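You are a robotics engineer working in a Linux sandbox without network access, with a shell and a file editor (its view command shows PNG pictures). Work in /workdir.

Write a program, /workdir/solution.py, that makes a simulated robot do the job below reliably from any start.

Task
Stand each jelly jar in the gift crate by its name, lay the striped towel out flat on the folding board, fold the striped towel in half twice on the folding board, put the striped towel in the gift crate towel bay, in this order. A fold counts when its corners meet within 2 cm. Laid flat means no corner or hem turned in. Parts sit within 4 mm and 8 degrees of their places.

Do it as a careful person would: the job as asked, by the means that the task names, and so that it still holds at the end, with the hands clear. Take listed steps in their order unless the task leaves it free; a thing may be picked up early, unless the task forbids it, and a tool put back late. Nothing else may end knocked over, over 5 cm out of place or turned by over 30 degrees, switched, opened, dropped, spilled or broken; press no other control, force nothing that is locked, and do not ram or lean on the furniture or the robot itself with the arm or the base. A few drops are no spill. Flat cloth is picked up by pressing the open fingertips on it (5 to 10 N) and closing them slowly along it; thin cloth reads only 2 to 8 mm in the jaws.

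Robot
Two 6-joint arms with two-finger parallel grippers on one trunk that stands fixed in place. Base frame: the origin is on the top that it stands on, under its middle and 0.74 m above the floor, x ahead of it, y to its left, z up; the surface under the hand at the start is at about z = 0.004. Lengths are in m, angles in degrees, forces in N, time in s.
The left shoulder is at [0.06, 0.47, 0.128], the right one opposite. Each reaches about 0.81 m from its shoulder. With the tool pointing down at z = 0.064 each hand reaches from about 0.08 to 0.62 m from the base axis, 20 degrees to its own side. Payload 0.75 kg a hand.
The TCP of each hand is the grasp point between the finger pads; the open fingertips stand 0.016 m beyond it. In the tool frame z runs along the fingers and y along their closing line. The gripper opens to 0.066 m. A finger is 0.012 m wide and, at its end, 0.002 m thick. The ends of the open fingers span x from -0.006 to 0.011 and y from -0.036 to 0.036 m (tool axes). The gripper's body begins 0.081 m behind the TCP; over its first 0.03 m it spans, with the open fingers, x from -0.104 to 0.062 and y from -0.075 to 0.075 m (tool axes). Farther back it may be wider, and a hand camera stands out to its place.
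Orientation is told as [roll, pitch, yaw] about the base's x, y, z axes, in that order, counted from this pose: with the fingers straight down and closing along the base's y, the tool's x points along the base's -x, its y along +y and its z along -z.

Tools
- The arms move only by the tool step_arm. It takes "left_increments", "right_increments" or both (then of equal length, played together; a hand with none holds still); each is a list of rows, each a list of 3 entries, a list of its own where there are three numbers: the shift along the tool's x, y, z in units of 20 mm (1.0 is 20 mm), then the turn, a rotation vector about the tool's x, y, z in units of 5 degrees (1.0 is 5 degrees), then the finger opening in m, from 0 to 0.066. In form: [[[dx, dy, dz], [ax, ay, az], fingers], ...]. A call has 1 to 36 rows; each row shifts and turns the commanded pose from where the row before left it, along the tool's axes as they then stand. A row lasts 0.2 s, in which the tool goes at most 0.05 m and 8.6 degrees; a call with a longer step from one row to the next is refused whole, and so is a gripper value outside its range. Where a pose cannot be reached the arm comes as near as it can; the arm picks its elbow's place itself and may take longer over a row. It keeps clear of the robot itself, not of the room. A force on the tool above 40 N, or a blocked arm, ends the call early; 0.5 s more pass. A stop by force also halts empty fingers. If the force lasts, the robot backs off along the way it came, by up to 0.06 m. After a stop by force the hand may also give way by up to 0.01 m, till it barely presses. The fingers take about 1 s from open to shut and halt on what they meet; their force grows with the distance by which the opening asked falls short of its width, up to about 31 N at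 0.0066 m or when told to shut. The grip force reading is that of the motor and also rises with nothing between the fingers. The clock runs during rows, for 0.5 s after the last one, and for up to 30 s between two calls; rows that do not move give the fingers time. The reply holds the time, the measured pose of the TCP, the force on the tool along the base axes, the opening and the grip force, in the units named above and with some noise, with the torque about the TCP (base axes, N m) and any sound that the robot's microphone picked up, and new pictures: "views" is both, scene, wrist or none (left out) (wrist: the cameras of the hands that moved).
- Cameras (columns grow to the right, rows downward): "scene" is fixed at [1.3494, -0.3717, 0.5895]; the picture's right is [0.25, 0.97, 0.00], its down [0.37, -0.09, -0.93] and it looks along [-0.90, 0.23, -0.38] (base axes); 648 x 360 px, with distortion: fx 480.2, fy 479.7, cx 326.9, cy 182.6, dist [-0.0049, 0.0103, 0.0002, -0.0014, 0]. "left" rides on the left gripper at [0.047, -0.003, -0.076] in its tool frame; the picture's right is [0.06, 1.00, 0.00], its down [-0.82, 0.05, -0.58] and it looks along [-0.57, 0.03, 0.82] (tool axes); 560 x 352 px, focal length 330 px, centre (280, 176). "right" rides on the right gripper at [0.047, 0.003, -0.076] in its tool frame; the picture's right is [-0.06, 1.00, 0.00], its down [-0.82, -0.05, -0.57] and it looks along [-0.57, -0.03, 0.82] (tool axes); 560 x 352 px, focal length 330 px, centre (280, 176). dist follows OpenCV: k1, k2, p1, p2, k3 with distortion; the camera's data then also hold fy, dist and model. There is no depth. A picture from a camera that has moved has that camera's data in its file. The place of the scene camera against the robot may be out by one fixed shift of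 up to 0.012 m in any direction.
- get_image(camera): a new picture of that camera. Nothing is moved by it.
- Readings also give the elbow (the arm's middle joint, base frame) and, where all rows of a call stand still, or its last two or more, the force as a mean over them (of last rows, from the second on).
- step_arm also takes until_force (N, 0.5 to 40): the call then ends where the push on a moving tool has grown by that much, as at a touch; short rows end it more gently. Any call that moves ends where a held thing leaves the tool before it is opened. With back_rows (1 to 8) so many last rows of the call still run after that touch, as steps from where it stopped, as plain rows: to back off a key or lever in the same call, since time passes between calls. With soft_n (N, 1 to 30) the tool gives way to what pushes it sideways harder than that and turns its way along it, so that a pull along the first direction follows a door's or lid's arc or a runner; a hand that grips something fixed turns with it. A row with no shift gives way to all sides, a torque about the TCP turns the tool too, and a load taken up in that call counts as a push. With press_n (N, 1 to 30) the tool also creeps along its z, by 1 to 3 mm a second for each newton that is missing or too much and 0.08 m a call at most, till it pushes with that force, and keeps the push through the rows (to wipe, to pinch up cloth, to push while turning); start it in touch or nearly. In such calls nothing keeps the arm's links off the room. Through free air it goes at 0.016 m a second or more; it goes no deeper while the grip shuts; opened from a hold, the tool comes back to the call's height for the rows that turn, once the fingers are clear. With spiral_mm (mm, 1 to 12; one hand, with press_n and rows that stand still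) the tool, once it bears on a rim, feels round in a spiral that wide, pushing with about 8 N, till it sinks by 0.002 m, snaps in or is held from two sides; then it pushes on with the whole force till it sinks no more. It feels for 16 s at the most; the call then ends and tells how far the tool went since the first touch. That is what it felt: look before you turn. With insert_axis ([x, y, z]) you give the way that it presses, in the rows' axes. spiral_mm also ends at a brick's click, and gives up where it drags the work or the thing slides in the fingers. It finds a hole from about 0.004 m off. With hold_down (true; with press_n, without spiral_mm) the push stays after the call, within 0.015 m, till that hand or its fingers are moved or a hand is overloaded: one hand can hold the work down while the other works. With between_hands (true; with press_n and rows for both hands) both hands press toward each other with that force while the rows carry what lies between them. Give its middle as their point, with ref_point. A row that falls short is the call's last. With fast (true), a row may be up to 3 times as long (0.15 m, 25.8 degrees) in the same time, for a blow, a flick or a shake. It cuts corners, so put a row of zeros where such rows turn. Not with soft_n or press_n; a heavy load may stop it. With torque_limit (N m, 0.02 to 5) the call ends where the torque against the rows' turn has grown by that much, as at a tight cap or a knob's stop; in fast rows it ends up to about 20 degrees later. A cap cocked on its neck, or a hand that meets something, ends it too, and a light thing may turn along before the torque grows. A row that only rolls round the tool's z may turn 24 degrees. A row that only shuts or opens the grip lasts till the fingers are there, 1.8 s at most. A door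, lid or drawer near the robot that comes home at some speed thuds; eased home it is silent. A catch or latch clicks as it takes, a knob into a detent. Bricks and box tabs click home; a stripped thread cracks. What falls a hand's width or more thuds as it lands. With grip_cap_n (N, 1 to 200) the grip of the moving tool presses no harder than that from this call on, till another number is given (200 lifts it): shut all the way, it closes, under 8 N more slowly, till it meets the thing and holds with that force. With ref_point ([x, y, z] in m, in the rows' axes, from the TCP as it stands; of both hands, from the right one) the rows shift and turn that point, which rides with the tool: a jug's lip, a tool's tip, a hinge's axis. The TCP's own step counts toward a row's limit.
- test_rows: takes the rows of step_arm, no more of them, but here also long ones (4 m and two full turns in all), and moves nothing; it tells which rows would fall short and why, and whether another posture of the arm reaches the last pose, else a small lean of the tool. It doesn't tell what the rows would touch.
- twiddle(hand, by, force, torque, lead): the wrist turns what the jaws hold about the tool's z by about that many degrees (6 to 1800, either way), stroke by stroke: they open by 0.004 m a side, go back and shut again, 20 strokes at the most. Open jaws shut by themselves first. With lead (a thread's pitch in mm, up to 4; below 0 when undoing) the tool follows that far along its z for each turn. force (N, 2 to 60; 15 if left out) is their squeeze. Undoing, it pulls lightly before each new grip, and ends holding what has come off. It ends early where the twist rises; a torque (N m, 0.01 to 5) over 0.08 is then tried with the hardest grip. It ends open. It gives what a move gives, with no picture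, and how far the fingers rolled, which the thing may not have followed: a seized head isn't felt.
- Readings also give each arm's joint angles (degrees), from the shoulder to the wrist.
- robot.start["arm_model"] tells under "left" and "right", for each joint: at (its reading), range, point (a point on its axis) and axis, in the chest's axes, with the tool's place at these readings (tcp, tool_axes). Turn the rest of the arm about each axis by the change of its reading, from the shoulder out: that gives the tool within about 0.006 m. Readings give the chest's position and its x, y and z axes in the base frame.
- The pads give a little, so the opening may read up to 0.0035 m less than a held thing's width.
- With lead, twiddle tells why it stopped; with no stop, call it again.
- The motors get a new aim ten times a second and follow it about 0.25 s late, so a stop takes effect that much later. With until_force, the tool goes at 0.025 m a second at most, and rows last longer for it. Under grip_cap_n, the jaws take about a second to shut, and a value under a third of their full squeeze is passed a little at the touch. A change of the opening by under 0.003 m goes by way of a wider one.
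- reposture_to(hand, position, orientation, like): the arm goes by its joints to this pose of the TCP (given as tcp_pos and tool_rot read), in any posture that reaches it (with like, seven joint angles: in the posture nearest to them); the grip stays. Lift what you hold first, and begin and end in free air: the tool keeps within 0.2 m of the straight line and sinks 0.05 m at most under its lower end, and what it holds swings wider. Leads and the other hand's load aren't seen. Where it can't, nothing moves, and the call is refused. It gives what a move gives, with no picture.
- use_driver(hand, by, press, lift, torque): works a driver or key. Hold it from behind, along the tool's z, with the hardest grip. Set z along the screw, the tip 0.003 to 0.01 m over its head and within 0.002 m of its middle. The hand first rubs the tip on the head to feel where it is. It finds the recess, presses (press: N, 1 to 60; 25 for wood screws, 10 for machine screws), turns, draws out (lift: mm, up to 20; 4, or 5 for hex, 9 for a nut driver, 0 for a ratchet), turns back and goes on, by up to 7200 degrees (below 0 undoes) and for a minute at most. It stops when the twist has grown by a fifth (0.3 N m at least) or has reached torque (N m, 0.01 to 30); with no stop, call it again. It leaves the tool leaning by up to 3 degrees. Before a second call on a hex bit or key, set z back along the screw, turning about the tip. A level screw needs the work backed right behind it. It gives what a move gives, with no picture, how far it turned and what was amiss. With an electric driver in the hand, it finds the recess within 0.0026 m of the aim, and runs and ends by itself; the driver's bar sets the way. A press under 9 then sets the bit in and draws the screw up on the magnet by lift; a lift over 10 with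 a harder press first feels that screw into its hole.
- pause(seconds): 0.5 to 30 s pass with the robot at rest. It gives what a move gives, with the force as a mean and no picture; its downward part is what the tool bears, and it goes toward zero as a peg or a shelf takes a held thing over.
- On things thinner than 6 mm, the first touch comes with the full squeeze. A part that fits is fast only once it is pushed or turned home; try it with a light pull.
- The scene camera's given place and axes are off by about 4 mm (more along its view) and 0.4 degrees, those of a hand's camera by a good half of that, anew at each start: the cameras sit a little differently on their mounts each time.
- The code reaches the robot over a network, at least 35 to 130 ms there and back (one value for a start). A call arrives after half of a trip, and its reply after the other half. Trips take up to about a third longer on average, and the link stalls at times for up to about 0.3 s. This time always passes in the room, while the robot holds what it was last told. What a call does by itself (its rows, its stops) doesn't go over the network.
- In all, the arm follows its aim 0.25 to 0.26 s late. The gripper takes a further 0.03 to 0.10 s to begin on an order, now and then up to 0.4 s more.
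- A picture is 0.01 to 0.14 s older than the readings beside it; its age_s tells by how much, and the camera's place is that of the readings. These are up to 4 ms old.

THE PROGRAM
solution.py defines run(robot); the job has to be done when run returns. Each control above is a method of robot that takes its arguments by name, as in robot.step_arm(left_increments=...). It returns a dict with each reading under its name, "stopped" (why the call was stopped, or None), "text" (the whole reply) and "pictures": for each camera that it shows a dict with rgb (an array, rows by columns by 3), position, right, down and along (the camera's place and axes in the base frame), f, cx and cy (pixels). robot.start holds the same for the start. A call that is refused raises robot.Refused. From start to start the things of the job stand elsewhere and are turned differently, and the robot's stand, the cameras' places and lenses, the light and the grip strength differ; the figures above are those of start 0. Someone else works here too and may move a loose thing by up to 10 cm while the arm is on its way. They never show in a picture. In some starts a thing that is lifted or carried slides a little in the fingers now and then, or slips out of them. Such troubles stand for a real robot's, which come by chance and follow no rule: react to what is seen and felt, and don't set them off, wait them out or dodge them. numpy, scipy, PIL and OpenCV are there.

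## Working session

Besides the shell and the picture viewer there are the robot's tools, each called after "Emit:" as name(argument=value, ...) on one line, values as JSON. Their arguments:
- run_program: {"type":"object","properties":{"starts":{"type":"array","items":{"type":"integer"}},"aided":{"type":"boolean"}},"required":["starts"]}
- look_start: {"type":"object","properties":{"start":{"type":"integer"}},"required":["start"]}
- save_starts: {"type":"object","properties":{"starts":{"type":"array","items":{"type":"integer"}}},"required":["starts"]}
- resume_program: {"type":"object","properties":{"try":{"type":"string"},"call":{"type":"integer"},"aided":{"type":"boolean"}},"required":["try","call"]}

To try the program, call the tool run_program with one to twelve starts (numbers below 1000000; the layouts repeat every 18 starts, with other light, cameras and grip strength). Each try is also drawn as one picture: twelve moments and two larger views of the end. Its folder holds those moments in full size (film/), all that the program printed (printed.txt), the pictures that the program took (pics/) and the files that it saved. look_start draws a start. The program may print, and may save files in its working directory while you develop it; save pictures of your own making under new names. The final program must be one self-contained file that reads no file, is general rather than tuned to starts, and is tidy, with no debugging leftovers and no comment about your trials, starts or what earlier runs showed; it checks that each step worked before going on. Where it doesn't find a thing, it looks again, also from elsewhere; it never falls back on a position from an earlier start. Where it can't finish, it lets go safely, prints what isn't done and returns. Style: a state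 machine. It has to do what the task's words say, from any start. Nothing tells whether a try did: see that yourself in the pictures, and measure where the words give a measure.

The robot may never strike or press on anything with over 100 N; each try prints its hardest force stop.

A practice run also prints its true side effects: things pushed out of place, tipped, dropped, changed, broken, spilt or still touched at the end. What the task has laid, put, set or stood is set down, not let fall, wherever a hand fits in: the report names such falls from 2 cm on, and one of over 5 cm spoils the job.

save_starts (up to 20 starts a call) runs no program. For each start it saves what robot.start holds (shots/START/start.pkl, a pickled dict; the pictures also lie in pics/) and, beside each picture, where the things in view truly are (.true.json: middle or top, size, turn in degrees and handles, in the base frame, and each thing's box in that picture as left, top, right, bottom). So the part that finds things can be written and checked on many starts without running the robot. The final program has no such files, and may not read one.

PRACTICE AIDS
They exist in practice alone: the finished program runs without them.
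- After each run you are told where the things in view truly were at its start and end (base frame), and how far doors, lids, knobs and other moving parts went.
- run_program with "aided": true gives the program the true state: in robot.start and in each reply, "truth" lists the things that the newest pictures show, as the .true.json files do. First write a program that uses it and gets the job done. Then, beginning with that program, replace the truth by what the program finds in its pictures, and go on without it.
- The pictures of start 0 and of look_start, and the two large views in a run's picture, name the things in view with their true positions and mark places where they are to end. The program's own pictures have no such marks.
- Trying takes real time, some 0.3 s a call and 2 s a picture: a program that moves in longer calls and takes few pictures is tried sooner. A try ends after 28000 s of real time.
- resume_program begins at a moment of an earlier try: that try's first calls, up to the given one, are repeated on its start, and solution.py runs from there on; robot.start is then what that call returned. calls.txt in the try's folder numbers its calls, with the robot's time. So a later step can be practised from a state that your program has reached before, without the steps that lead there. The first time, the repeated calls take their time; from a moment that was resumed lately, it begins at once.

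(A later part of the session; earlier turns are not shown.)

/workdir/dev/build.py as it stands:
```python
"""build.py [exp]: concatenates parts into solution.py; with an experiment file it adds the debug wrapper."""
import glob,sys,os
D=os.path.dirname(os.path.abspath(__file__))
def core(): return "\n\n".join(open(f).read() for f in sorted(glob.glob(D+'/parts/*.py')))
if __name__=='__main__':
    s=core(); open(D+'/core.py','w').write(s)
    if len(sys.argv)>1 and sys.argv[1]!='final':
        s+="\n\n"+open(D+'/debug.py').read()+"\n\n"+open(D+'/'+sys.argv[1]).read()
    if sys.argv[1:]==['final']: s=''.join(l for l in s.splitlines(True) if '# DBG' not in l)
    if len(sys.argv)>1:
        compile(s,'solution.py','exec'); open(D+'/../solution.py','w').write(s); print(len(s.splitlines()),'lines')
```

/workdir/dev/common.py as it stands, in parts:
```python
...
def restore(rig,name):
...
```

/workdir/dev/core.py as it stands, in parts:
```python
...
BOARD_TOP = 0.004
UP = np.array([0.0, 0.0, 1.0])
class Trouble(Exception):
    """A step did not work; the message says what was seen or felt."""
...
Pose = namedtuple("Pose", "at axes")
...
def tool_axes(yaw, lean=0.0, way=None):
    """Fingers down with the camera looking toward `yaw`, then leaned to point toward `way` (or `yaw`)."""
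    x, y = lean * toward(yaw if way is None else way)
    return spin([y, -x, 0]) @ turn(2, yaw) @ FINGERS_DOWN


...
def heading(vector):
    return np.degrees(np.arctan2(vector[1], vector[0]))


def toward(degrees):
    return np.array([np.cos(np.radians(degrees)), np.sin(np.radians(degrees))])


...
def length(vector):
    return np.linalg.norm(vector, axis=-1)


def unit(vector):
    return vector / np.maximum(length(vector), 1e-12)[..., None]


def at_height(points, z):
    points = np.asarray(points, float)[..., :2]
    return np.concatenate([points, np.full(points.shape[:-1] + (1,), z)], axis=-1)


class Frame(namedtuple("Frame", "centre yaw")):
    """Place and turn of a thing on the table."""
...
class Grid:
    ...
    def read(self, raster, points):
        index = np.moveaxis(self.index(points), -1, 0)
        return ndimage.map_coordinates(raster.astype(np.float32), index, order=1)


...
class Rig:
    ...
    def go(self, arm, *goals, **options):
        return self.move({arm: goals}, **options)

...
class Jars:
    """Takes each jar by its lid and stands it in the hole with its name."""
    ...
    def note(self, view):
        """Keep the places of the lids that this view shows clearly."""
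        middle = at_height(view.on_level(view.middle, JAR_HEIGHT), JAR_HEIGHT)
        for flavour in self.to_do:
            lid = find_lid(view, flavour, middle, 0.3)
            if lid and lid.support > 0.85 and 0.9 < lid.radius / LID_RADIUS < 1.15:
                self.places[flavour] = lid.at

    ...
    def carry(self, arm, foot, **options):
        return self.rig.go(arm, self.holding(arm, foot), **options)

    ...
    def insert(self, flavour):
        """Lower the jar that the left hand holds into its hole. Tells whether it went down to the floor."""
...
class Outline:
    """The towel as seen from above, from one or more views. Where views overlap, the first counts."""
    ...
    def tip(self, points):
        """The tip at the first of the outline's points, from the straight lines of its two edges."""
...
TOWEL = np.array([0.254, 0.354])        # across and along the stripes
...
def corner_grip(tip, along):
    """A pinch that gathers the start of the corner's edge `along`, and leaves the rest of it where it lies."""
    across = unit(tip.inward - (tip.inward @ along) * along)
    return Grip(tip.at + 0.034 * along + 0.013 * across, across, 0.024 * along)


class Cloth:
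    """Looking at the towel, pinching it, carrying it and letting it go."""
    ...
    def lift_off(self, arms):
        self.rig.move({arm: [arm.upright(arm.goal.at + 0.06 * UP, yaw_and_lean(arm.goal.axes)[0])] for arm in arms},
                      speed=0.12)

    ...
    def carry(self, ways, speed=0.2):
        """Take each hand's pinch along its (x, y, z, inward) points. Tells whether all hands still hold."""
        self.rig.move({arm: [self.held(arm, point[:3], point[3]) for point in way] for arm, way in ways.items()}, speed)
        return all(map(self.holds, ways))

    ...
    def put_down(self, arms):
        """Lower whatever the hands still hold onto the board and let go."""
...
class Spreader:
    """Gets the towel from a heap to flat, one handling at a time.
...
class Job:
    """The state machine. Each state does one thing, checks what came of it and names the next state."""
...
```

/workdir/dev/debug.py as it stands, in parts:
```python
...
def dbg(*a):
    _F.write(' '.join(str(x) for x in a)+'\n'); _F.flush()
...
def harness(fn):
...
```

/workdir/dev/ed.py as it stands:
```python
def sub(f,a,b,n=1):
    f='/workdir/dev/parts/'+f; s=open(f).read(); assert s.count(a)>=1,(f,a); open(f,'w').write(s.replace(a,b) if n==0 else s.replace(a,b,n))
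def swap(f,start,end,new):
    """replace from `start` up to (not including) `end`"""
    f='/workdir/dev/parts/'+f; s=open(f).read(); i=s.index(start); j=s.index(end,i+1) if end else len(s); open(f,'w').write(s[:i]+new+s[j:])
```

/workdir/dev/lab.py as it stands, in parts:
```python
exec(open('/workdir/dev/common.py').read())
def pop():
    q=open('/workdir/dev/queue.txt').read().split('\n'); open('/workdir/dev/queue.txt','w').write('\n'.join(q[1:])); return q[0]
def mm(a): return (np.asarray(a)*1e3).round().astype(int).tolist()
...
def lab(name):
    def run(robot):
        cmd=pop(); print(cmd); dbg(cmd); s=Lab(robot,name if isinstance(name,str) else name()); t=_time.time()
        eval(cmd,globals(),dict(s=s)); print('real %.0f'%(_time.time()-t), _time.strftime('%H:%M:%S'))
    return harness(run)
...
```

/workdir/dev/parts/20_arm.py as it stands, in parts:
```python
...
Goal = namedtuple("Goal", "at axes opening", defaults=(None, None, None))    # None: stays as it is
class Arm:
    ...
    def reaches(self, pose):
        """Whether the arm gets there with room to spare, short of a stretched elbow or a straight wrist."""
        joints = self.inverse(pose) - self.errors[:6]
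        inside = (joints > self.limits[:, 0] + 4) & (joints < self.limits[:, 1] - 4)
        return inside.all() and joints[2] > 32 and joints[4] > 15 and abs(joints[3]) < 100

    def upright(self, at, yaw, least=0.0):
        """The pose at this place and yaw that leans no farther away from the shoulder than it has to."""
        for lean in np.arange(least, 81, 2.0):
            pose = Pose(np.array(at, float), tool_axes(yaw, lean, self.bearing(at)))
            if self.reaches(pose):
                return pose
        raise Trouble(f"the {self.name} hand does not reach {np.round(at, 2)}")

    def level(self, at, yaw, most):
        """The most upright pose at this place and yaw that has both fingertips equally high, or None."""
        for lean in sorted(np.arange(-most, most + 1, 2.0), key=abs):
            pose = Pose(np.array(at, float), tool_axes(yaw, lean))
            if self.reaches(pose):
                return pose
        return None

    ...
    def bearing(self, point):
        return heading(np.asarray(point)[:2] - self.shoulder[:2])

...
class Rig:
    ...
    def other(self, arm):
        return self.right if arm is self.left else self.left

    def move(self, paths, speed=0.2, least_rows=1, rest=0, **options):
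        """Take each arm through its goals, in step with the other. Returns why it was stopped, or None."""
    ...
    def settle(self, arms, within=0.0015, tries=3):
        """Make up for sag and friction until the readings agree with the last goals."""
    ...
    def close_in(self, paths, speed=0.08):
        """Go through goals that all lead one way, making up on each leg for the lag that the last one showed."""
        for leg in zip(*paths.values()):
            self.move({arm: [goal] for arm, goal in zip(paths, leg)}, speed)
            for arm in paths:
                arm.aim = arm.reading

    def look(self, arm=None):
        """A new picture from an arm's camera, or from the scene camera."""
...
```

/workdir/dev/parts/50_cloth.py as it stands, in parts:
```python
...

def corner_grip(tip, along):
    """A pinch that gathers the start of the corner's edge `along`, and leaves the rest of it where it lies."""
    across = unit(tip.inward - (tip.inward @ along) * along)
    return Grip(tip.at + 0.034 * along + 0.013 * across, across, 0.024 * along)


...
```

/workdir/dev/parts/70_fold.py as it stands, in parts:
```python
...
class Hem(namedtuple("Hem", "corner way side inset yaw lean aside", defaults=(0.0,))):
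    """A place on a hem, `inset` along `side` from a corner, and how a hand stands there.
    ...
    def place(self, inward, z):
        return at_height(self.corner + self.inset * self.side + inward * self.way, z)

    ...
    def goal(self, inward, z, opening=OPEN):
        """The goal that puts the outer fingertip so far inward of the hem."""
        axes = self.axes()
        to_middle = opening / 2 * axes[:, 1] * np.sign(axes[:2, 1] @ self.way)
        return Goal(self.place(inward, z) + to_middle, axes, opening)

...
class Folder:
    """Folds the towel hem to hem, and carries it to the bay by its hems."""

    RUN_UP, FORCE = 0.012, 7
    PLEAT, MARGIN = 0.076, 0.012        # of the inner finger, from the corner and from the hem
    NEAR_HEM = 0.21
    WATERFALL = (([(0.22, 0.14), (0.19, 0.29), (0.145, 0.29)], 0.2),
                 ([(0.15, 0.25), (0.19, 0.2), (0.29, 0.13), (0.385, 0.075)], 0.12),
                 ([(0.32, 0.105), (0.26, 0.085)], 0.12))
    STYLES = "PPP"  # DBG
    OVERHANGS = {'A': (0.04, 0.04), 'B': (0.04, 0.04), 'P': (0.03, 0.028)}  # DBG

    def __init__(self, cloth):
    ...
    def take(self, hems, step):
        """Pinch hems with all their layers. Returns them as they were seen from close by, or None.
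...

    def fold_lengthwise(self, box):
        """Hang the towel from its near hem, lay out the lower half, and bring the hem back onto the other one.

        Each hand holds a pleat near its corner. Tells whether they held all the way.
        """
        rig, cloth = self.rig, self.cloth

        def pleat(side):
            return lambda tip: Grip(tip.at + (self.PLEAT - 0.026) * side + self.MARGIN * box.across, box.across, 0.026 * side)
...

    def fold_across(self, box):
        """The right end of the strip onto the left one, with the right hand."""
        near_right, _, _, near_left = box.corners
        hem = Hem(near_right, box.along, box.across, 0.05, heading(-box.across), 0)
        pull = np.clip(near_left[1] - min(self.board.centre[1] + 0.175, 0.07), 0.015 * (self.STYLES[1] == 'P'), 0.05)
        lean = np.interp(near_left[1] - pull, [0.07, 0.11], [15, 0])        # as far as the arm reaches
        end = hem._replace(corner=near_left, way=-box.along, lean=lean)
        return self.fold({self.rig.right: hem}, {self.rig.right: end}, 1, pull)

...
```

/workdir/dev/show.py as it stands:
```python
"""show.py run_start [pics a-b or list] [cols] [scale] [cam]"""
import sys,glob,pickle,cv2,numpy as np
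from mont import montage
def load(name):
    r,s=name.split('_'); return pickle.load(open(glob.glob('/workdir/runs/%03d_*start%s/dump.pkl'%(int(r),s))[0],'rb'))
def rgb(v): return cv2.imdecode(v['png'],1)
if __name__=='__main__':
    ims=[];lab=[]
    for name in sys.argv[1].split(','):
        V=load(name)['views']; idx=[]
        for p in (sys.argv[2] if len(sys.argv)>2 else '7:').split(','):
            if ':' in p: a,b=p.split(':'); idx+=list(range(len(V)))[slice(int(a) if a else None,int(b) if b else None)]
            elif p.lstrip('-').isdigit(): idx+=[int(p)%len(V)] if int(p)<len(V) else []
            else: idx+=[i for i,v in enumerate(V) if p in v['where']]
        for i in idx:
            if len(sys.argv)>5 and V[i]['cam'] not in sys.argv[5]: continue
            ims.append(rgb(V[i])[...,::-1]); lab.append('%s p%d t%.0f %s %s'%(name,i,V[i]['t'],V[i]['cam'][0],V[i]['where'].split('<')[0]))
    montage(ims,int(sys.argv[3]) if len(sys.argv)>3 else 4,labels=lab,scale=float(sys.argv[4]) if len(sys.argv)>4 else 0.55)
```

```bash
cd /workdir/dev; cp -r parts parts_old5; cat > /tmp/e1.py <<'EOF'
import sys; sys.path.insert(0,'/workdir/dev')
from ed import *
swap('20_arm.py','    def upright(self','    def level(self','''    def upright(self, at, yaw, pitch=0.0):
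        """The pose at this place, yaw and pitch that leans no farther away from the shoulder than it has to."""
        for away in np.arange(0, 81, 2.0):
            lean = pitch * toward(yaw) + away * toward(self.bearing(at))
            pose = Pose(np.array(at, float), tool_axes(yaw, length(lean), heading(lean)))
            if self.reaches(pose):
                return pose
        raise Trouble(f"the {self.name} hand does not reach {np.round(at, 2)}")

''')
swap('70_fold.py','    PLEAT, MARGIN','    STYLES','''    NEAR_HEM = 0.228
    WATERFALL = (([(0.22, 0.14), (0.19, 0.27), (0.145, 0.27), (0.145, 0.235)], 0.2),
                 ([(0.19, 0.2), (0.28, 0.135), (0.365, 0.07)], 0.12))
    HOVER, DOWN = (0.035, 0.075, -20), 0.016
''')
swap('70_fold.py','    def fold_lengthwise','    def fold_across','''    def lower_corners(self, expected):
        """The corners of the lower layer as the hands above them see them. None if neither does."""
        found = {}
        for arm, at in expected.items():
            tips = [tip for tip in Outline([self.rig.look(arm)], at, 0.13).tips()
                    if length(tip.at - at) < 0.06 and tip.inward @ [1, -arm.side] > 1.1]
            dbg('LOWER', arm.name, mm(at), [(mm(t.at), round(t.flaw), round(t.angle)) for t in tips])  # DBG
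            if tips:
                found[arm] = min(tips, key=lambda tip: length(tip.at - at) + tip.flaw / 2000).at
        if len(found) == 1:
            (arm, at), = found.items()
            found[self.rig.other(arm)] = at - [0, arm.side * (TOWEL[1] - 0.006)]
        return found or None

    def fold_lengthwise(self, box):
        """Hang the towel from its near hem, lay out the lower half, and bring the hem back onto the other one.

        Each hand holds a pleat at its corner. Tells whether they held all the way.
        """
        rig, cloth = self.rig, self.cloth
        left, right = rig.arms
        if not cloth.take({left: (box.tips[3], lambda tip: corner_grip(tip, -box.along)),
                           right: (box.tips[0], lambda tip: corner_grip(tip, box.along))}):
            return False
        note(self, 'PINCHED', {}, True)  # DBG
        span = length(left.goal.at[:2] - right.goal.at[:2])
        ys = {arm: self.board.centre[1] + 0.012 + arm.side * span / 2 for arm in rig.arms}
        for path, speed in self.WATERFALL:
            if not cloth.carry({arm: [(x, y, z, 0) for x, z in path] for arm, y in ys.items()}, speed):
                cloth.put_down(rig.arms)
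                return False
            rig.settle(rig.arms, 0.004, 1)
            note(self, 'FALL', {}, True)  # DBG
        short, z, pitch = self.HOVER
        rig.move({arm: [arm.upright([0.32, y, 0.1], 0), arm.upright([self.NEAR_HEM + short, y, z], 0, pitch)]
                  for arm, y in ys.items()}, 0.12, rest=1)
        corners = self.lower_corners({arm: np.array([self.NEAR_HEM, y + arm.side * (TOWEL[1] - span) / 2]) for arm, y in ys.items()})
        note(self, 'HOVER', {})  # DBG
        if not corners:
            cloth.put_down(rig.arms)
            return False
        along = unit(corners[left] - corners[right])
        across = toward(heading(along) - 90)
        spots = {arm: at - arm.side * 0.058 * along + 0.013 * across for arm, at in corners.items()}
        axes = {arm: (arm.level(at_height(at, BOARD_TOP), heading(across), 35) or arm.upright(at_height(at, BOARD_TOP), 0)).axes
                for arm, at in spots.items()}
        rig.close_in({arm: [Goal(at_height(at + short * across, z), axes[arm]) for short, z in ((0.006, 0.05), (0, 0.028), (0, self.DOWN))]
                      for arm, at in spots.items()})
        rig.settle(rig.arms, 0.002, 1)
        note(self, 'DOWN', {}, True); rig.look(left); rig.look(right)  # DBG
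        held = all(map(cloth.holds, rig.arms))
        # The inner fingers pin both layers while the outer ones stroke the pleats out.
        rig.move({arm: [Goal()] for arm in rig.arms}, least_rows=4, press_n=3)
        rig.move({arm: [Goal(arm.goal.at + at_height(arm.side * 0.03 * along, 0), None, 0.06)] for arm in rig.arms},
                 least_rows=9, rest=1, press_n=3)
        note(self, 'OPEN', {}); rig.look(left); rig.look(right)  # DBG
        cloth.lift_off(rig.arms)
        return held

''')
sub('70_fold.py','''        hem = Hem(near_right, box.along, box.across, 0.05, heading(-box.across), 0)
''','''        hem = Hem(near_right, box.along, box.across, 0.05, heading(box.across), 0)
''')
EOF
python /tmp/e1.py; cat > x9.py <<'EOF'
exec(open('/workdir/dev/lab.py').read())
STOP=['take_out','jars']
def stop(job,state):
    print('%s@%d'%(state,job.rig.robot.t),end=' ')
    return state in STOP or state=='spread' and job.box is not None
Job.stop=stop
NAME='22_11'
def survey(job):
    cmd=pop(); dbg('CMD',cmd); exec(cmd,globals())
    rig=job.rig; job.board=restore(rig,NAME); job.jar_work,job.cloth=Jars(rig,job.board),Cloth(rig,job.board)
    job.spreader,job.folder=Spreader(job.cloth),Folder(job.cloth); job.likely=job.board.centre
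    job.jar_work.crate=Frame(job.board.place([0.035,0.385]),job.board.yaw)
    return 'spread'
Job.survey=survey
_free=Job.free_hands
run=harness(run)
EOF
echo "" > queue.txt; python build.py x9.py; ls ../runs | grep 022
```

```text
1933 lines
022_start0
022_start11
022_start12
022_start15
022_start17
022_start2
022_start3
022_start5
022_start6
022_start7
022_start8
022_start9
```

Emit:
resume_program(try="022_start11", call=196, aided=true)

```text
start 11: the program ran to its end; ended at 345 s after 67 calls; force stops 0; side effects: none; picture: runs/046_start11/film.png
truly, at the start (base frame, m): cherry jelly jar middle [0.015, 0.235, 0.032], turned 152.0 degrees; peach jelly jar middle [0.153, 0.11, 0.032], turned -51.0 degrees; grape jelly jar middle [0.081, 0.314, 0.032], turned 58.0 degrees; mint jelly jar middle [0.139, 0.228, 0.032], turned 98.0 degrees; striped towel middle [0.398, -0.468, 0.018], its own corners [[0.317, -0.56, 0.001], [0.326, -0.5, 0.001], [0.388, -0.358, 0.004], [0.419, -0.487, 0.025]], 28% lying open; folding board top [0.31, -0.145, 0.004], turned 90.0 degrees; gift crate towel bay top [0.345, 0.192, 0.006], turned 90.0 degrees; gift crate middle [0.345, 0.24, 0.021], turned 90.0 degrees
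truly, at the end (base frame, m): cherry jelly jar middle [0.254, 0.353, 0.038], turned -146.0 degrees; peach jelly jar middle [0.315, 0.355, 0.038], turned -14.0 degrees; grape jelly jar middle [0.377, 0.355, 0.038], turned 111.0 degrees; mint jelly jar middle [0.439, 0.353, 0.038], turned 130.0 degrees; striped towel middle [0.268, -0.077, 0.013], its own corners [[0.222, 0.009, 0.007], [0.217, 0.021, 0.008], [0.16, -0.136, 0.005], [0.239, -0.003, 0.028]], 31% lying open; folding board top [0.31, -0.145, 0.004], turned 90.0 degrees; gift crate middle [0.345, 0.24, 0.021], turned 90.0 degrees
survey@261 spread@261 fold_lengthwise@262 check_strip@299 fold_across@306 check_pack@333 spread@337
```

```bash
cd /workdir/dev; grep -h "^NOTE\|^RESULT\|^HEM\|^STATE\|^LOWER" ../runs/046*/dbg.txt | cut -c1-250; python show.py 46_11 '3:' 5 0.6
```

```text
STATE survey 261.3
STATE spread 261.3
STATE fold_lengthwise 262.8
NOTE PINCHED t280 [[186, -16, 9], [184, -260, 23]] [0.0024, 0.0024] C [[169,3,5],[417,40,5],[425,-317,5],[175,-264,5]] 0.041
NOTE FALL t284 [[143, -18, 228], [146, -252, 233]] [0.0024, 0.0024] C [[126,-11,211],[147,24,28],[163,-309,39],[138,-262,216]] 0.248
NOTE FALL t288 [[363, -20, 65], [364, -255, 69]] [0.0024, 0.0024] C [[347,-13,48],[214,32,7],[232,-321,5],[357,-260,53]] 0.085
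LOWER left [228, 40] []
LOWER right [228, -314] [([233, -323], 12, 90)]
NOTE HOVER t290 [[265, -22, 80], [269, -251, 79]] [0.0024, 0.0024] C [[244,-16,70],[215,31,8],[231,-321,5],[257,-256,67]] 0.101
NOTE DOWN t294 [[246, -34, 22], [246, -264, 16]] [0.0024, 0.0024] C [[230,-26,7],[215,31,8],[230,-324,5],[237,-277,7]] 0.039
NOTE OPEN t298 [[240, -7, 6], [243, -293, 7]] [0.0595, 0.0598] C [[223,35,6],[214,50,8],[221,-307,5],[234,-295,7]] 0.022
STATE check_strip 299.7
RESULT [0.127 0.354] 0-1 [8, -13, -1] 3-2 [16, 10, 2] 0-3 [-14, 333, 0] 1-2 [-6, 356, 3] spread 356 open 0.51 top 22 c0 [0.222, 0.036, 0.007] ('| size', array([0.1325, 0.3584]), 'gaps', array([0.005, 0.009, 0.008, 0.008]), 'dent 0.008', Frame(centre=
STATE fold_across 306.5
HEM right [ 0.2176 -0.3155] 0.004500000000000032 None
NOTE TOUCH right t314 outer d -9.2 z 4.4 w 64.9 F [ 1.3 -3.  11.2] at [267, -289, 18] corner [217, -311] aside 0.0 C [[222,36,7],[214,49,8],[220,-307,5],[236,-297,7]]
NOTE SHUT right t318 outer d 35.8 z 4.8 w 3.4 F [2.3 1.7 6.6] at [271, -272, 6] corner [217, -311] aside 0.0 C [[222,27,7],[214,39,8],[224,-276,5],[270,-278,19]]
NOTE PULLED right t320 outer d 18.8 z 20.2 w 3.4 F [ 6.2  5.6 -2.5] at [270, -289, 21] corner [217, -311] aside 0.0 C [[224,11,7],[216,24,8],[218,-289,5],[269,-295,35]]
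HEM right [0.2052 0.0162] -0.0004999999999999723 None
NOTE ARC150 right t325 outer d 53.0 z 67.1 w 3.4 F [ -5.5 -16.3  -1.8] at [260, -36, 68] corner [205, 17] aside 0.0 C [[224,9,7],[217,21,8],[161,-136,7],[255,-32,85]]
HEM right [0.2052 0.0167] -0.0004999999999999723 None
NOTE ARC180 right t327 outer d 35.4 z 12.1 w 3.4 F [ -5.3 -16.2   0.6] at [259, -18, 13] corner [205, 17] aside 0.0 C [[223,9,7],[217,21,8],[161,-136,7],[255,-14,30]]
NOTE DOWN right t329 outer d 26.4 z 19.9 w 3.4 F [ -3.2 -14.3  -0.2] at [256, -9, 20] corner [205, 17] aside 0.0 C [[223,9,7],[217,21,8],[161,-137,6],[251,-6,38]]
STATE check_pack 333.7
RESULT [0.127 0.177] 0-1 [5, -12, -1] 3-2 [79, 133, 23] 0-3 [-17, 12, -21] 1-2 [57, 157, 3] spread 167 open 0.31 top 50 c0 [0.222, 0.009, 0.007] ('| size', array([0.2265, 0.1908]), 'gaps', array([0.046, 0.068, 0.051, 0.108]), 'dent 0.076', Frame(cent
STATE spread 337.3
```

View /workdir/tmp/m.png

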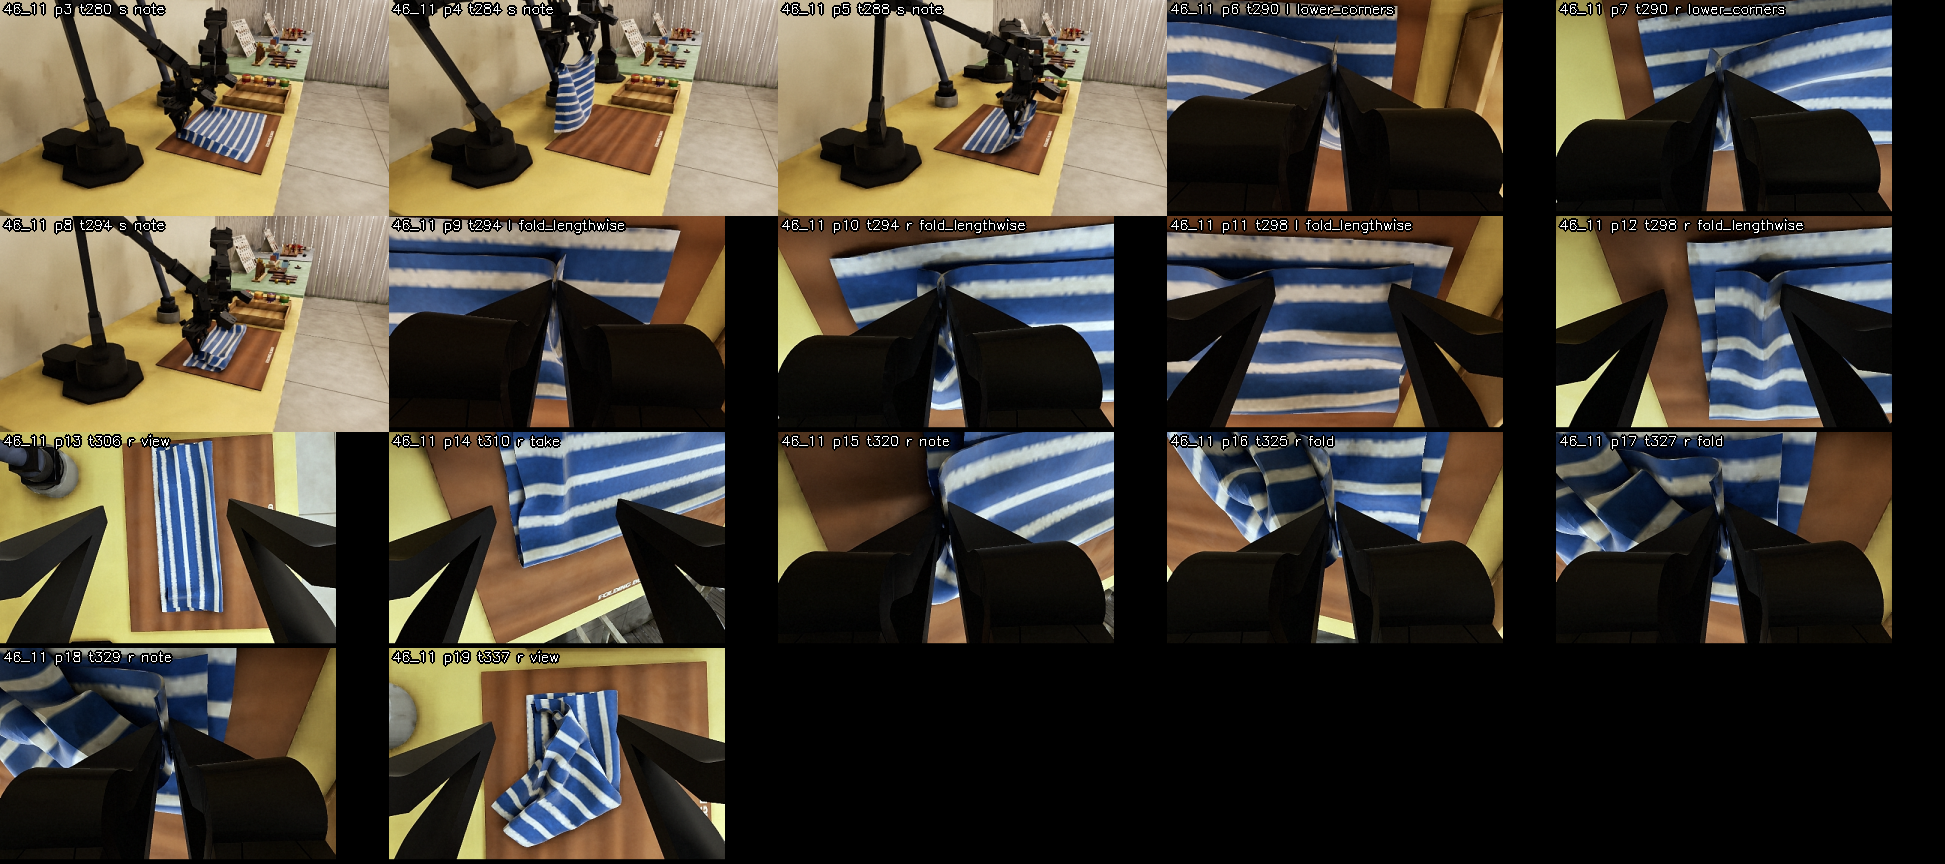

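```bash
cd /workdir/dev; cat > /tmp/e2.py <<'EOF'
import sys; sys.path.insert(0,'/workdir/dev')
from ed import *
swap('70_fold.py','    NEAR_HEM','    STYLES','''    NEAR_HEM = 0.222
    WATERFALL = (([(0.22, 0.14), (0.19, 0.27), (0.145, 0.27), (0.145, 0.235)], 0.2),
                 ([(0.19, 0.2), (0.28, 0.135), (0.365, 0.07)], 0.12))
    PLEAT = (0.058, 0.012)      # where the fingers hold it: along the hem from the corner, and in from the hem
    STROKE = (8, 3, 0.03, 0.055)
''')
swap('70_fold.py','    def lower_corners','    def fold_lengthwise','''    def lower_corner(self, arm, expected, within):
        """The corner of the lower layer as the hand above it sees it, or None."""
        tips = [tip for tip in Outline([self.rig.look(arm)], expected, 0.13).tips()
                if length(tip.at - expected) < within and tip.inward @ [1, -arm.side] > 1.1]
        dbg('LOWER', arm.name, mm(expected), [(mm(t.at), round(t.flaw), round(t.angle)) for t in tips])  # DBG
        return min(tips, key=lambda tip: length(tip.at - expected) + tip.flaw / 2000).at if tips else None

    def bring_back(self, corners):
        """Take the held hem to the lower one, whose corners are about here. Returns the way along it, or None."""
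        rig, seen = self.rig, set()
        for short, z, pitch, within in ((0.012, 0.065, -20, 0.06), (0.004, 0.04, 0, 0.03), (0, 0.016, 0, None)):
            along = unit(corners[rig.left] - corners[rig.right])
            across = toward(heading(along) - 90)
            spots = {arm: at - arm.side * self.PLEAT[0] * along + (self.PLEAT[1] + short) * across for arm, at in corners.items()}
            rig.close_in({arm: [not pitch and arm.level(at_height(at, z), heading(across), 35) or arm.upright(at_height(at, z), 0, pitch)]
                          for arm, at in spots.items()}, 0.1)
            rig.settle(rig.arms, 0.003 if within else 0.002, 1)
            note(self, 'BACK', {})  # DBG
            for arm in rig.arms if within else ():
                found = self.lower_corner(arm, corners[arm], within if arm in seen else 0.06)
                if found is not None:
                    if rig.other(arm) not in seen:
                        corners[rig.other(arm)] = corners[rig.other(arm)] + found - corners[arm]
                    corners[arm] = found
                    seen.add(arm)
        return along if seen else None

    def stroke_out(self, along):
        """Let go of the pleats in turn: one hand pins both layers down while the other strokes its pleat out."""
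        rig, (pin, force, opening, stroke) = self.rig, self.STROKE
        for arm in (rig.right, rig.left):
            rig.go(rig.other(arm), Goal(), least_rows=4, press_n=pin, hold_down=True)
            if arm is rig.right:
                rig.go(arm, Goal(), least_rows=4, press_n=force)
            else:
                rig.go(arm, Goal(arm.pose.at + 0.004 * UP))
                rig.go(arm, Goal(), least_rows=4, press_n=force)
            start, outward = arm.goal.at, at_height(arm.side * along, 0)
            rig.go(arm, Goal(start + opening / 2 * outward, None, opening), Goal(start + stroke * outward), speed=0.03, least_rows=4, press_n=force)
            rig.look(arm); note(self, 'STROKED', {})  # DBG
        self.cloth.lift_off(rig.arms)

''')
swap('70_fold.py','        short, z, pitch = self.HOVER','    def fold_across','''        cloth.carry({arm: [(0.31, y, 0.1, 0)] for arm, y in ys.items()}, 0.12)
        along = self.bring_back({arm: np.array([self.NEAR_HEM, y + arm.side * self.PLEAT[0]]) for arm, y in ys.items()})
        note(self, 'DOWN', {}, True); rig.look(left); rig.look(right)  # DBG
        if along is None or not all(map(cloth.holds, rig.arms)):
            cloth.put_down(rig.arms)
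            return False
        self.stroke_out(along)
        return True

''')
EOF
python /tmp/e2.py; echo "" > queue.txt; python build.py x9.py
```

```text
1945 lines
```

Emit:
resume_program(try="022_start11", call=196, aided=true)

```text
start 11: the program ran to its end; ended at 355 s after 77 calls; force stops 0; side effects: none; picture: runs/047_start11/film.png
truly, at the start (base frame, m): cherry jelly jar middle [0.015, 0.235, 0.032], turned 152.0 degrees; peach jelly jar middle [0.153, 0.11, 0.032], turned -51.0 degrees; grape jelly jar middle [0.081, 0.314, 0.032], turned 58.0 degrees; mint jelly jar middle [0.139, 0.228, 0.032], turned 98.0 degrees; striped towel middle [0.398, -0.468, 0.018], its own corners [[0.317, -0.56, 0.001], [0.326, -0.5, 0.001], [0.388, -0.358, 0.004], [0.419, -0.487, 0.025]], 28% lying open; folding board top [0.31, -0.145, 0.004], turned 90.0 degrees; gift crate towel bay top [0.345, 0.192, 0.006], turned 90.0 degrees; gift crate middle [0.345, 0.24, 0.021], turned 90.0 degrees
truly, at the end (base frame, m): cherry jelly jar middle [0.254, 0.353, 0.038], turned -146.0 degrees; peach jelly jar middle [0.315, 0.355, 0.038], turned -14.0 degrees; grape jelly jar middle [0.377, 0.355, 0.038], turned 111.0 degrees; mint jelly jar middle [0.439, 0.353, 0.038], turned 130.0 degrees; striped towel middle [0.254, -0.091, 0.011], its own corners [[0.204, -0.003, 0.007], [0.206, 0.006, 0.007], [0.151, -0.152, 0.009], [0.221, -0.038, 0.011]], 32% lying open; folding board top [0.31, -0.145, 0.004], turned 90.0 degrees; gift crate middle [0.345, 0.24, 0.021], turned 90.0 degrees
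survey@261 spread@261 fold_lengthwise@262 check_strip@309 fold_across@315 check_pack@344 spread@347
```

```bash
cd /workdir/dev; cat > dg.sh <<'EOF'
grep -h "^NOTE\|^RESULT\|^HEM\|^STATE\|^LOWER\|^CMD\|Error\|Trouble" ../runs/$(printf %03d $1)_*start${2:-*}/dbg.txt | sed 's/array//g; s/, /,/g' | cut -c1-${3:-230}
EOF
chmod +x dg.sh; ./dg.sh 47; python show.py 47_11 '6:' 5 0.6
```

```text
STATE survey 261.3
CMD 
STATE spread 261.3
STATE fold_lengthwise 262.8
NOTE PINCHED t280 [[187,-16,8],[182,-260,24]] [0.0024,0.0024] C [[169,2,5],[418,40,5],[424,-317,6],[174,-266,7]] 0.041
NOTE FALL t284 [[143,-18,229],[145,-253,233]] [0.0024,0.0024] C [[125,-8,213],[151,28,27],[160,-320,38],[138,-262,216]] 0.248
NOTE FALL t288 [[364,-20,63],[364,-255,67]] [0.0024,0.0024] C [[347,-11,46],[206,30,8],[220,-325,5],[358,-261,51]] 0.083
NOTE BACK t291 [[245,-17,64],[246,-254,64]] [0.0024,0.0024] C [[223,-7,55],[205,29,8],[221,-324,5],[233,-257,53]] 0.085
LOWER left [222,40] [([215,26],38,92)]
LOWER right [215,-327] [([215,-326],7,92)]
NOTE BACK t294 [[233,-30,38],[230,-269,38]] [0.0024,0.0024] C [[216,-21,21],[205,26,8],[215,-326,5],[222,-272,21]] 0.055
LOWER left [215,26] []
LOWER right [215,-326] [([210,-327],12,94)]
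NOTE BACK t295 [[227,-32,20],[222,-270,16]] [0.0024,0.0024] C [[210,-22,6],[205,27,8],[216,-328,5],[225,-275,6]] 0.036
NOTE DOWN t295 [[227,-32,20],[222,-270,16]] [0.0024,0.0024] C [[210,-22,6],[205,27,8],[216,-328,5],[225,-275,6]] 0.036
NOTE STROKED t301 [[228,-37,6],[223,-315,6]] [0.0024,0.0296] C [[209,-19,6],[206,26,8],[218,-334,5],[233,-322,5]] 0.024
NOTE STROKED t308 [[221,10,5],[224,-315,6]] [0.0306,0.0292] C [[205,18,8],[205,25,7],[218,-334,5],[234,-323,5]] 0.015
STATE check_strip 309.2
RESULT [0.127 0.354] 0-1 [0,-6,1] 3-2 [19,11,2] 0-3 [-27,338,1] 1-2 [-8,355,2] spread 355 open 0.52 top 14 c0 [0.205,0.028,0.008] ('| size',([0.1282,0.3587]),'gaps',([0.006,0.002,0.01 ,0.003]),'dent 0.005',Frame(centre=([ 0.2683,-
STATE fold_across 315.9
HEM right [ 0.208  -0.3285] 0.0025000000000000304 None
NOTE TOUCH right t323 outer d -9.8 z 4.6 w 66.0 F [ 2.2 -3.3  7.9] at [258,-305,19] corner [208,-326] aside 0.0 C [[205,28,8],[205,34,7],[213,-321,5],[232,-310,7]]
NOTE SHUT right t328 outer d 38.2 z 9.5 w 3.7 F [2.4 5.8 6.7] at [261,-285,10] corner [208,-326] aside 0.0 C [[203,14,7],[205,22,7],[225,-305,5],[238,-287,6]]
NOTE PULLED right t330 outer d 16.8 z 22.8 w 2.7 F [ 7.1  5.6 -2.7] at [260,-307,23] corner [208,-326] aside 0.0 C [[203,-3,7],[204,5,7],[215,-314,5],[240,-321,13]]
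HEM right [0.2009 0.0051] 0.0035000000000000313 None
NOTE ARC150 right t335 outer d 55.1 z 63.7 w 2.4 F [ -5.3 -14.7  -1.6] at [255,-54,64] corner [201,2] aside 0.0 C [[203,-5,7],[204,3,7],[146,-147,7],[227,-68,68]]
HEM right [0.201  0.0016] 0.0005000000000000286 None
NOTE ARC180 right t337 outer d 39.9 z 11.3 w 2.4 F [ -4.8 -15.3   3.9] at [255,-39,12] corner [201,1] aside 0.0 C [[203,-5,7],[205,3,6],[147,-148,8],[225,-51,15]]
NOTE DOWN right t339 outer d 25.7 z 17.2 w 2.4 F [ 2.1  4.9 -0.9] at [251,-25,18] corner [201,1] aside 0.0 C [[204,-2,7],[206,6,7],[151,-152,9],[224,-40,20]]
STATE check_pack 344.2
RESULT [0.127 0.177] 0-1 [-2,-9,0] 3-2 [70,114,2] 0-3 [-17,35,-4] 1-2 [55,158,-2] spread 167 open 0.32 top 34 c0 [0.204,-0.003,0.007] ('| size',([0.2312,0.1912]),'gaps',([0.068,0.083,0.062,0.094]),'dent 0.067',Frame(centre=([ 0.24
STATE spread 347.9
```

View /workdir/tmp/m.png

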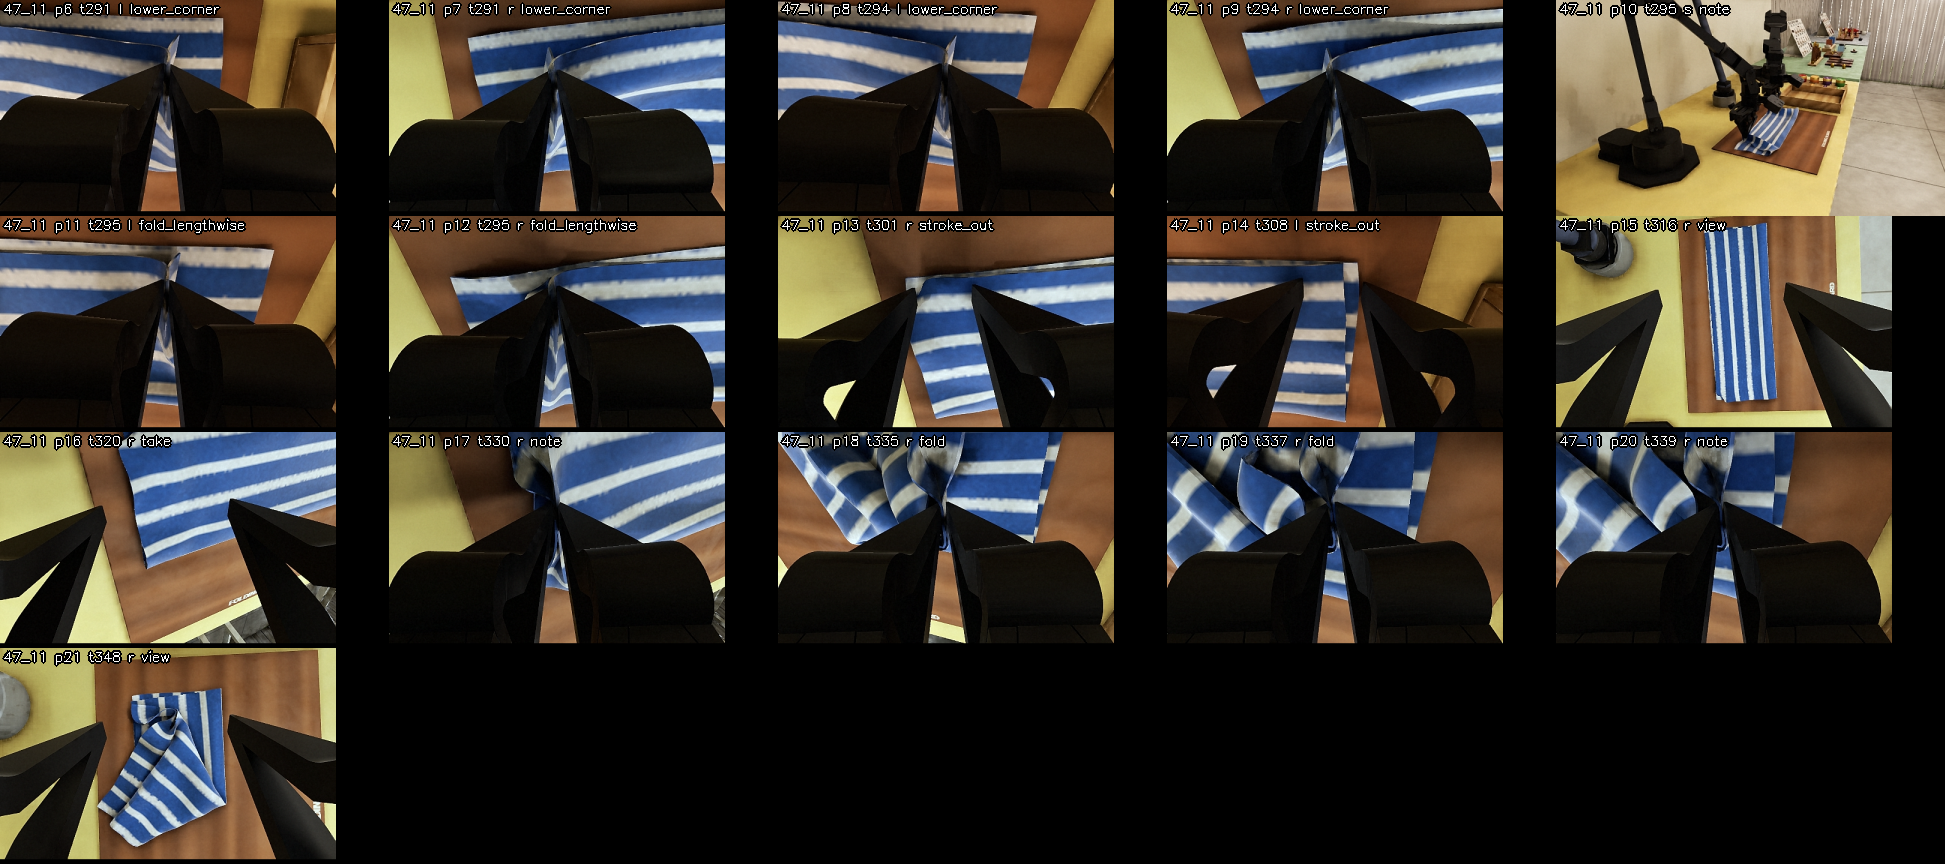

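```bash
cd /workdir/dev; cat > /tmp/e3.py <<'EOF'
import sys; sys.path.insert(0,'/workdir/dev')
from ed import *
sub('50_cloth.py','def corner_grip(tip, along):','def corner_grip(tip, along, margin=0.013):')
sub('50_cloth.py','0.034 * along + 0.013 * across','0.034 * along + margin * across')
sub('70_fold.py','corner_grip(tip, -box.along))','corner_grip(tip, -box.along, self.PLEAT[1]))')
sub('70_fold.py','corner_grip(tip, box.along))','corner_grip(tip, box.along, self.PLEAT[1]))')
sub('70_fold.py','PLEAT = (0.058, 0.012)','PLEAT = (0.058, 0.02)')
sub('70_fold.py','in ((0.012, 0.065, -20, 0.06), (0.004, 0.04, 0, 0.03), (0, 0.016, 0, None)):','in self.BACK:')
sub('70_fold.py','    STROKE =','    BACK = ((-0.006, 0.065, -20, 0.06), (-0.012, 0.04, 0, 0.03), (0, 0.016, 0, None))\n    STROKE =')
EOF
python /tmp/e3.py; echo "" > queue.txt; python build.py x9.py
```

```text
1946 lines
```

Emit:
resume_program(try="022_start11", call=196, aided=true)

```text
start 11: the program ran to its end; ended at 389 s after 98 calls; force stops 0; side effects: none; picture: runs/048_start11/film.png
truly, at the start (base frame, m): cherry jelly jar middle [0.015, 0.235, 0.032], turned 152.0 degrees; peach jelly jar middle [0.153, 0.11, 0.032], turned -51.0 degrees; grape jelly jar middle [0.081, 0.314, 0.032], turned 58.0 degrees; mint jelly jar middle [0.139, 0.228, 0.032], turned 98.0 degrees; striped towel middle [0.398, -0.468, 0.018], its own corners [[0.317, -0.56, 0.001], [0.326, -0.5, 0.001], [0.388, -0.358, 0.004], [0.419, -0.487, 0.025]], 28% lying open; folding board top [0.31, -0.145, 0.004], turned 90.0 degrees; gift crate towel bay top [0.345, 0.192, 0.006], turned 90.0 degrees; gift crate middle [0.345, 0.24, 0.021], turned 90.0 degrees
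truly, at the end (base frame, m): cherry jelly jar middle [0.254, 0.353, 0.038], turned -146.0 degrees; peach jelly jar middle [0.315, 0.355, 0.038], turned -14.0 degrees; grape jelly jar middle [0.377, 0.355, 0.038], turned 111.0 degrees; mint jelly jar middle [0.439, 0.353, 0.038], turned 130.0 degrees; striped towel middle [0.338, 0.197, 0.017], its own corners [[0.434, 0.241, 0.007], [0.255, 0.279, 0.012], [0.272, 0.281, 0.012], [0.443, 0.245, 0.021]], 28% lying open; folding board top [0.31, -0.145, 0.004], turned 90.0 degrees; gift crate towel bay top [0.345, 0.192, 0.006], turned 90.0 degrees; gift crate middle [0.345, 0.24, 0.021], turned 90.0 degrees
survey@261 spread@261 fold_lengthwise@262 check_strip@309 fold_across@316 check_pack@344 stow@347 check@380 take_out@384
```

```bash
cd /workdir/dev; ./dg.sh 48; python show.py 48_11 '6:' 5 0.6
```

```text
STATE survey 261.3
CMD 
STATE spread 261.3
STATE fold_lengthwise 262.8
NOTE PINCHED t280 [[193,-15,8],[191,-260,22]] [0.0024,0.0024] C [[167,0,5],[418,39,5],[424,-318,5],[175,-265,5]] 0.04
NOTE FALL t284 [[144,-17,230],[145,-253,233]] [0.0024,0.0024] C [[119,-11,214],[147,29,31],[150,-318,40],[130,-256,214]] 0.248
NOTE FALL t288 [[364,-21,66],[365,-256,67]] [0.0024,0.0024] C [[340,-14,50],[206,34,7],[215,-321,5],[351,-250,49]] 0.084
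NOTE BACK t291 [[236,-16,64],[235,-256,64]] [0.0024,0.0024] C [[208,-9,58],[206,33,8],[215,-321,5],[216,-254,55]] 0.089
LOWER left [222,40] [([207,29],31,90)]
LOWER right [207,-325] [([209,-322],8,93)]
NOTE BACK t294 [[216,-28,39],[217,-264,40]] [0.0024,0.0024] C [[192,-21,24],[206,33,8],[214,-321,5],[202,-263,21]] 0.057
LOWER left [207,29] [([208,28],74,51)]
LOWER right [209,-322] [([210,-322],9,95)]
NOTE BACK t296 [[229,-29,16],[230,-264,16]] [0.0024,0.0024] C [[203,-17,8],[205,33,7],[207,-318,5],[209,-257,6]] 0.034
NOTE DOWN t296 [[229,-29,16],[230,-264,16]] [0.0024,0.0024] C [[203,-15,9],[205,33,7],[207,-318,5],[208,-257,6]] 0.033
NOTE STROKED t302 [[231,-33,6],[231,-313,6]] [0.0024,0.0303] C [[206,-16,6],[209,31,8],[207,-327,5],[217,-300,6]] 0.024
NOTE STROKED t308 [[227,14,6],[233,-312,5]] [0.0306,0.0303] C [[205,24,7],[209,33,5],[208,-327,5],[218,-299,6]] 0.02
STATE check_strip 309.7
RESULT [0.127 0.354] 0-1 [-5,-9,0] 3-2 [10,31,2] 0-3 [-10,316,0] 1-2 [5,356,2] spread 356 open 0.52 top 21 c0 [0.204,0.03,0.007] ('| size',([0.1296,0.3569]),'gaps',([0.002,0.005,0.008,0.003]),'dent 0.006',Frame(centre=([ 0.2643,-0
STATE fold_across 316.5
HEM right [ 0.1992 -0.3222] 0.0015000000000000295 None
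NOTE TOUCH right t324 outer d -9.9 z 4.5 w 66.0 F [ 1.3 -3.5  9.9] at [249,-301,18] corner [199,-321] aside 0.0 C [[204,30,7],[209,39,7],[204,-317,5],[214,-286,7]]
NOTE SHUT right t328 outer d 38.9 z 9.1 w 3.7 F [-3.1  1.8  8.5] at [254,-280,10] corner [199,-321] aside 0.0 C [[203,28,7],[208,37,7],[228,-303,5],[220,-280,13]]
NOTE PULLED right t330 outer d 19.2 z 23.2 w 2.7 F [ 4.5  4.9 -1.6] at [253,-300,24] corner [199,-321] aside 0.0 C [[202,5,7],[207,14,7],[227,-322,11],[219,-303,27]]
HEM right [0.1998 0.0097] 0.0015000000000000295 None
NOTE ARC150 right t335 outer d 55.1 z 63.9 w 2.7 F [ -4.  -14.7  -2.6] at [252,-48,64] corner [200,8] aside 0.0 C [[203,2,7],[208,11,7],[215,-67,68],[215,-49,70]]
HEM right [0.1998 0.0082] 0.0005000000000000286 None
NOTE ARC180 right t337 outer d 39.3 z 13.1 w 2.7 F [ -4.4 -15.    5.2] at [252,-33,13] corner [200,8] aside 0.0 C [[203,1,7],[208,10,7],[218,-55,18],[215,-31,18]]
NOTE DOWN right t339 outer d 25.8 z 16.5 w 2.7 F [-0.4 -1.6 -2.3] at [249,-20,17] corner [200,8] aside 0.0 C [[204,7,7],[209,16,7],[212,-39,21],[211,-19,22]]
STATE check_pack 344.1
RESULT [0.127 0.177] 0-1 [-4,-9,1] 3-2 [1,58,13] 0-3 [-2,-2,-21] 1-2 [3,65,-9] spread 66 open 0.26 top 45 c0 [0.205,0.007,0.007] ('| size',([0.1366,0.1811]),'gaps',([0.004,0.003,0.017,0.013]),'dent 0.014',Frame(centre=([ 0.2635,-0
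STATE stow 347.6
HEM left [0.1929 0.0214] 0.011500000000000038 None
NOTE TOUCH left t359 outer d -6.8 z 4.4 w 65.6 F [-0.2  3.2 11.6] at [247,-13,16] corner [193,10] aside 0.0 C [[205,7,7],[209,16,6],[206,-49,15],[207,9,28]]
NOTE SHUT left t364 outer d 40.7 z 5.7 w 7.1 F [ 1.  -3.8 10.4] at [245,-33,7] corner [193,10] aside 0.0 C [[203,-28,7],[210,-20,5],[210,-58,36],[208,-33,35]]
NOTE LIFTED left t368 outer d 59.4 z 196.6 w 2.0 F [  7.3 -20.9   6.9] at [248,-49,197] corner [193,10] aside 0.0 C [[207,-33,198],[205,-86,35],[282,-151,66],[214,-55,228]]
NOTE IN left t377 outer d 12.6 z 19.5 w 2.0 F [-9.8  6.   4.4] at [418,197,19] corner [432,251] aside 0.0 C [[429,245,22],[257,278,22],[275,280,19],[413,240,50]]
STATE check 380.5
RESULT [0.127 0.177] 0-1 [179,-38,-5] 3-2 [171,-36,9] 0-3 [-9,-4,-14] 1-2 [-17,-2,0] spread 191 open 0.28 top 54 c0 [0.434,0.241,0.007] ('| size',([0.196 ,0.1778]),'gaps',([0.039,0.064,0.006,0.013]),'dent 0.053',Frame(centre=([0.3
STATE take_out 384.1
```

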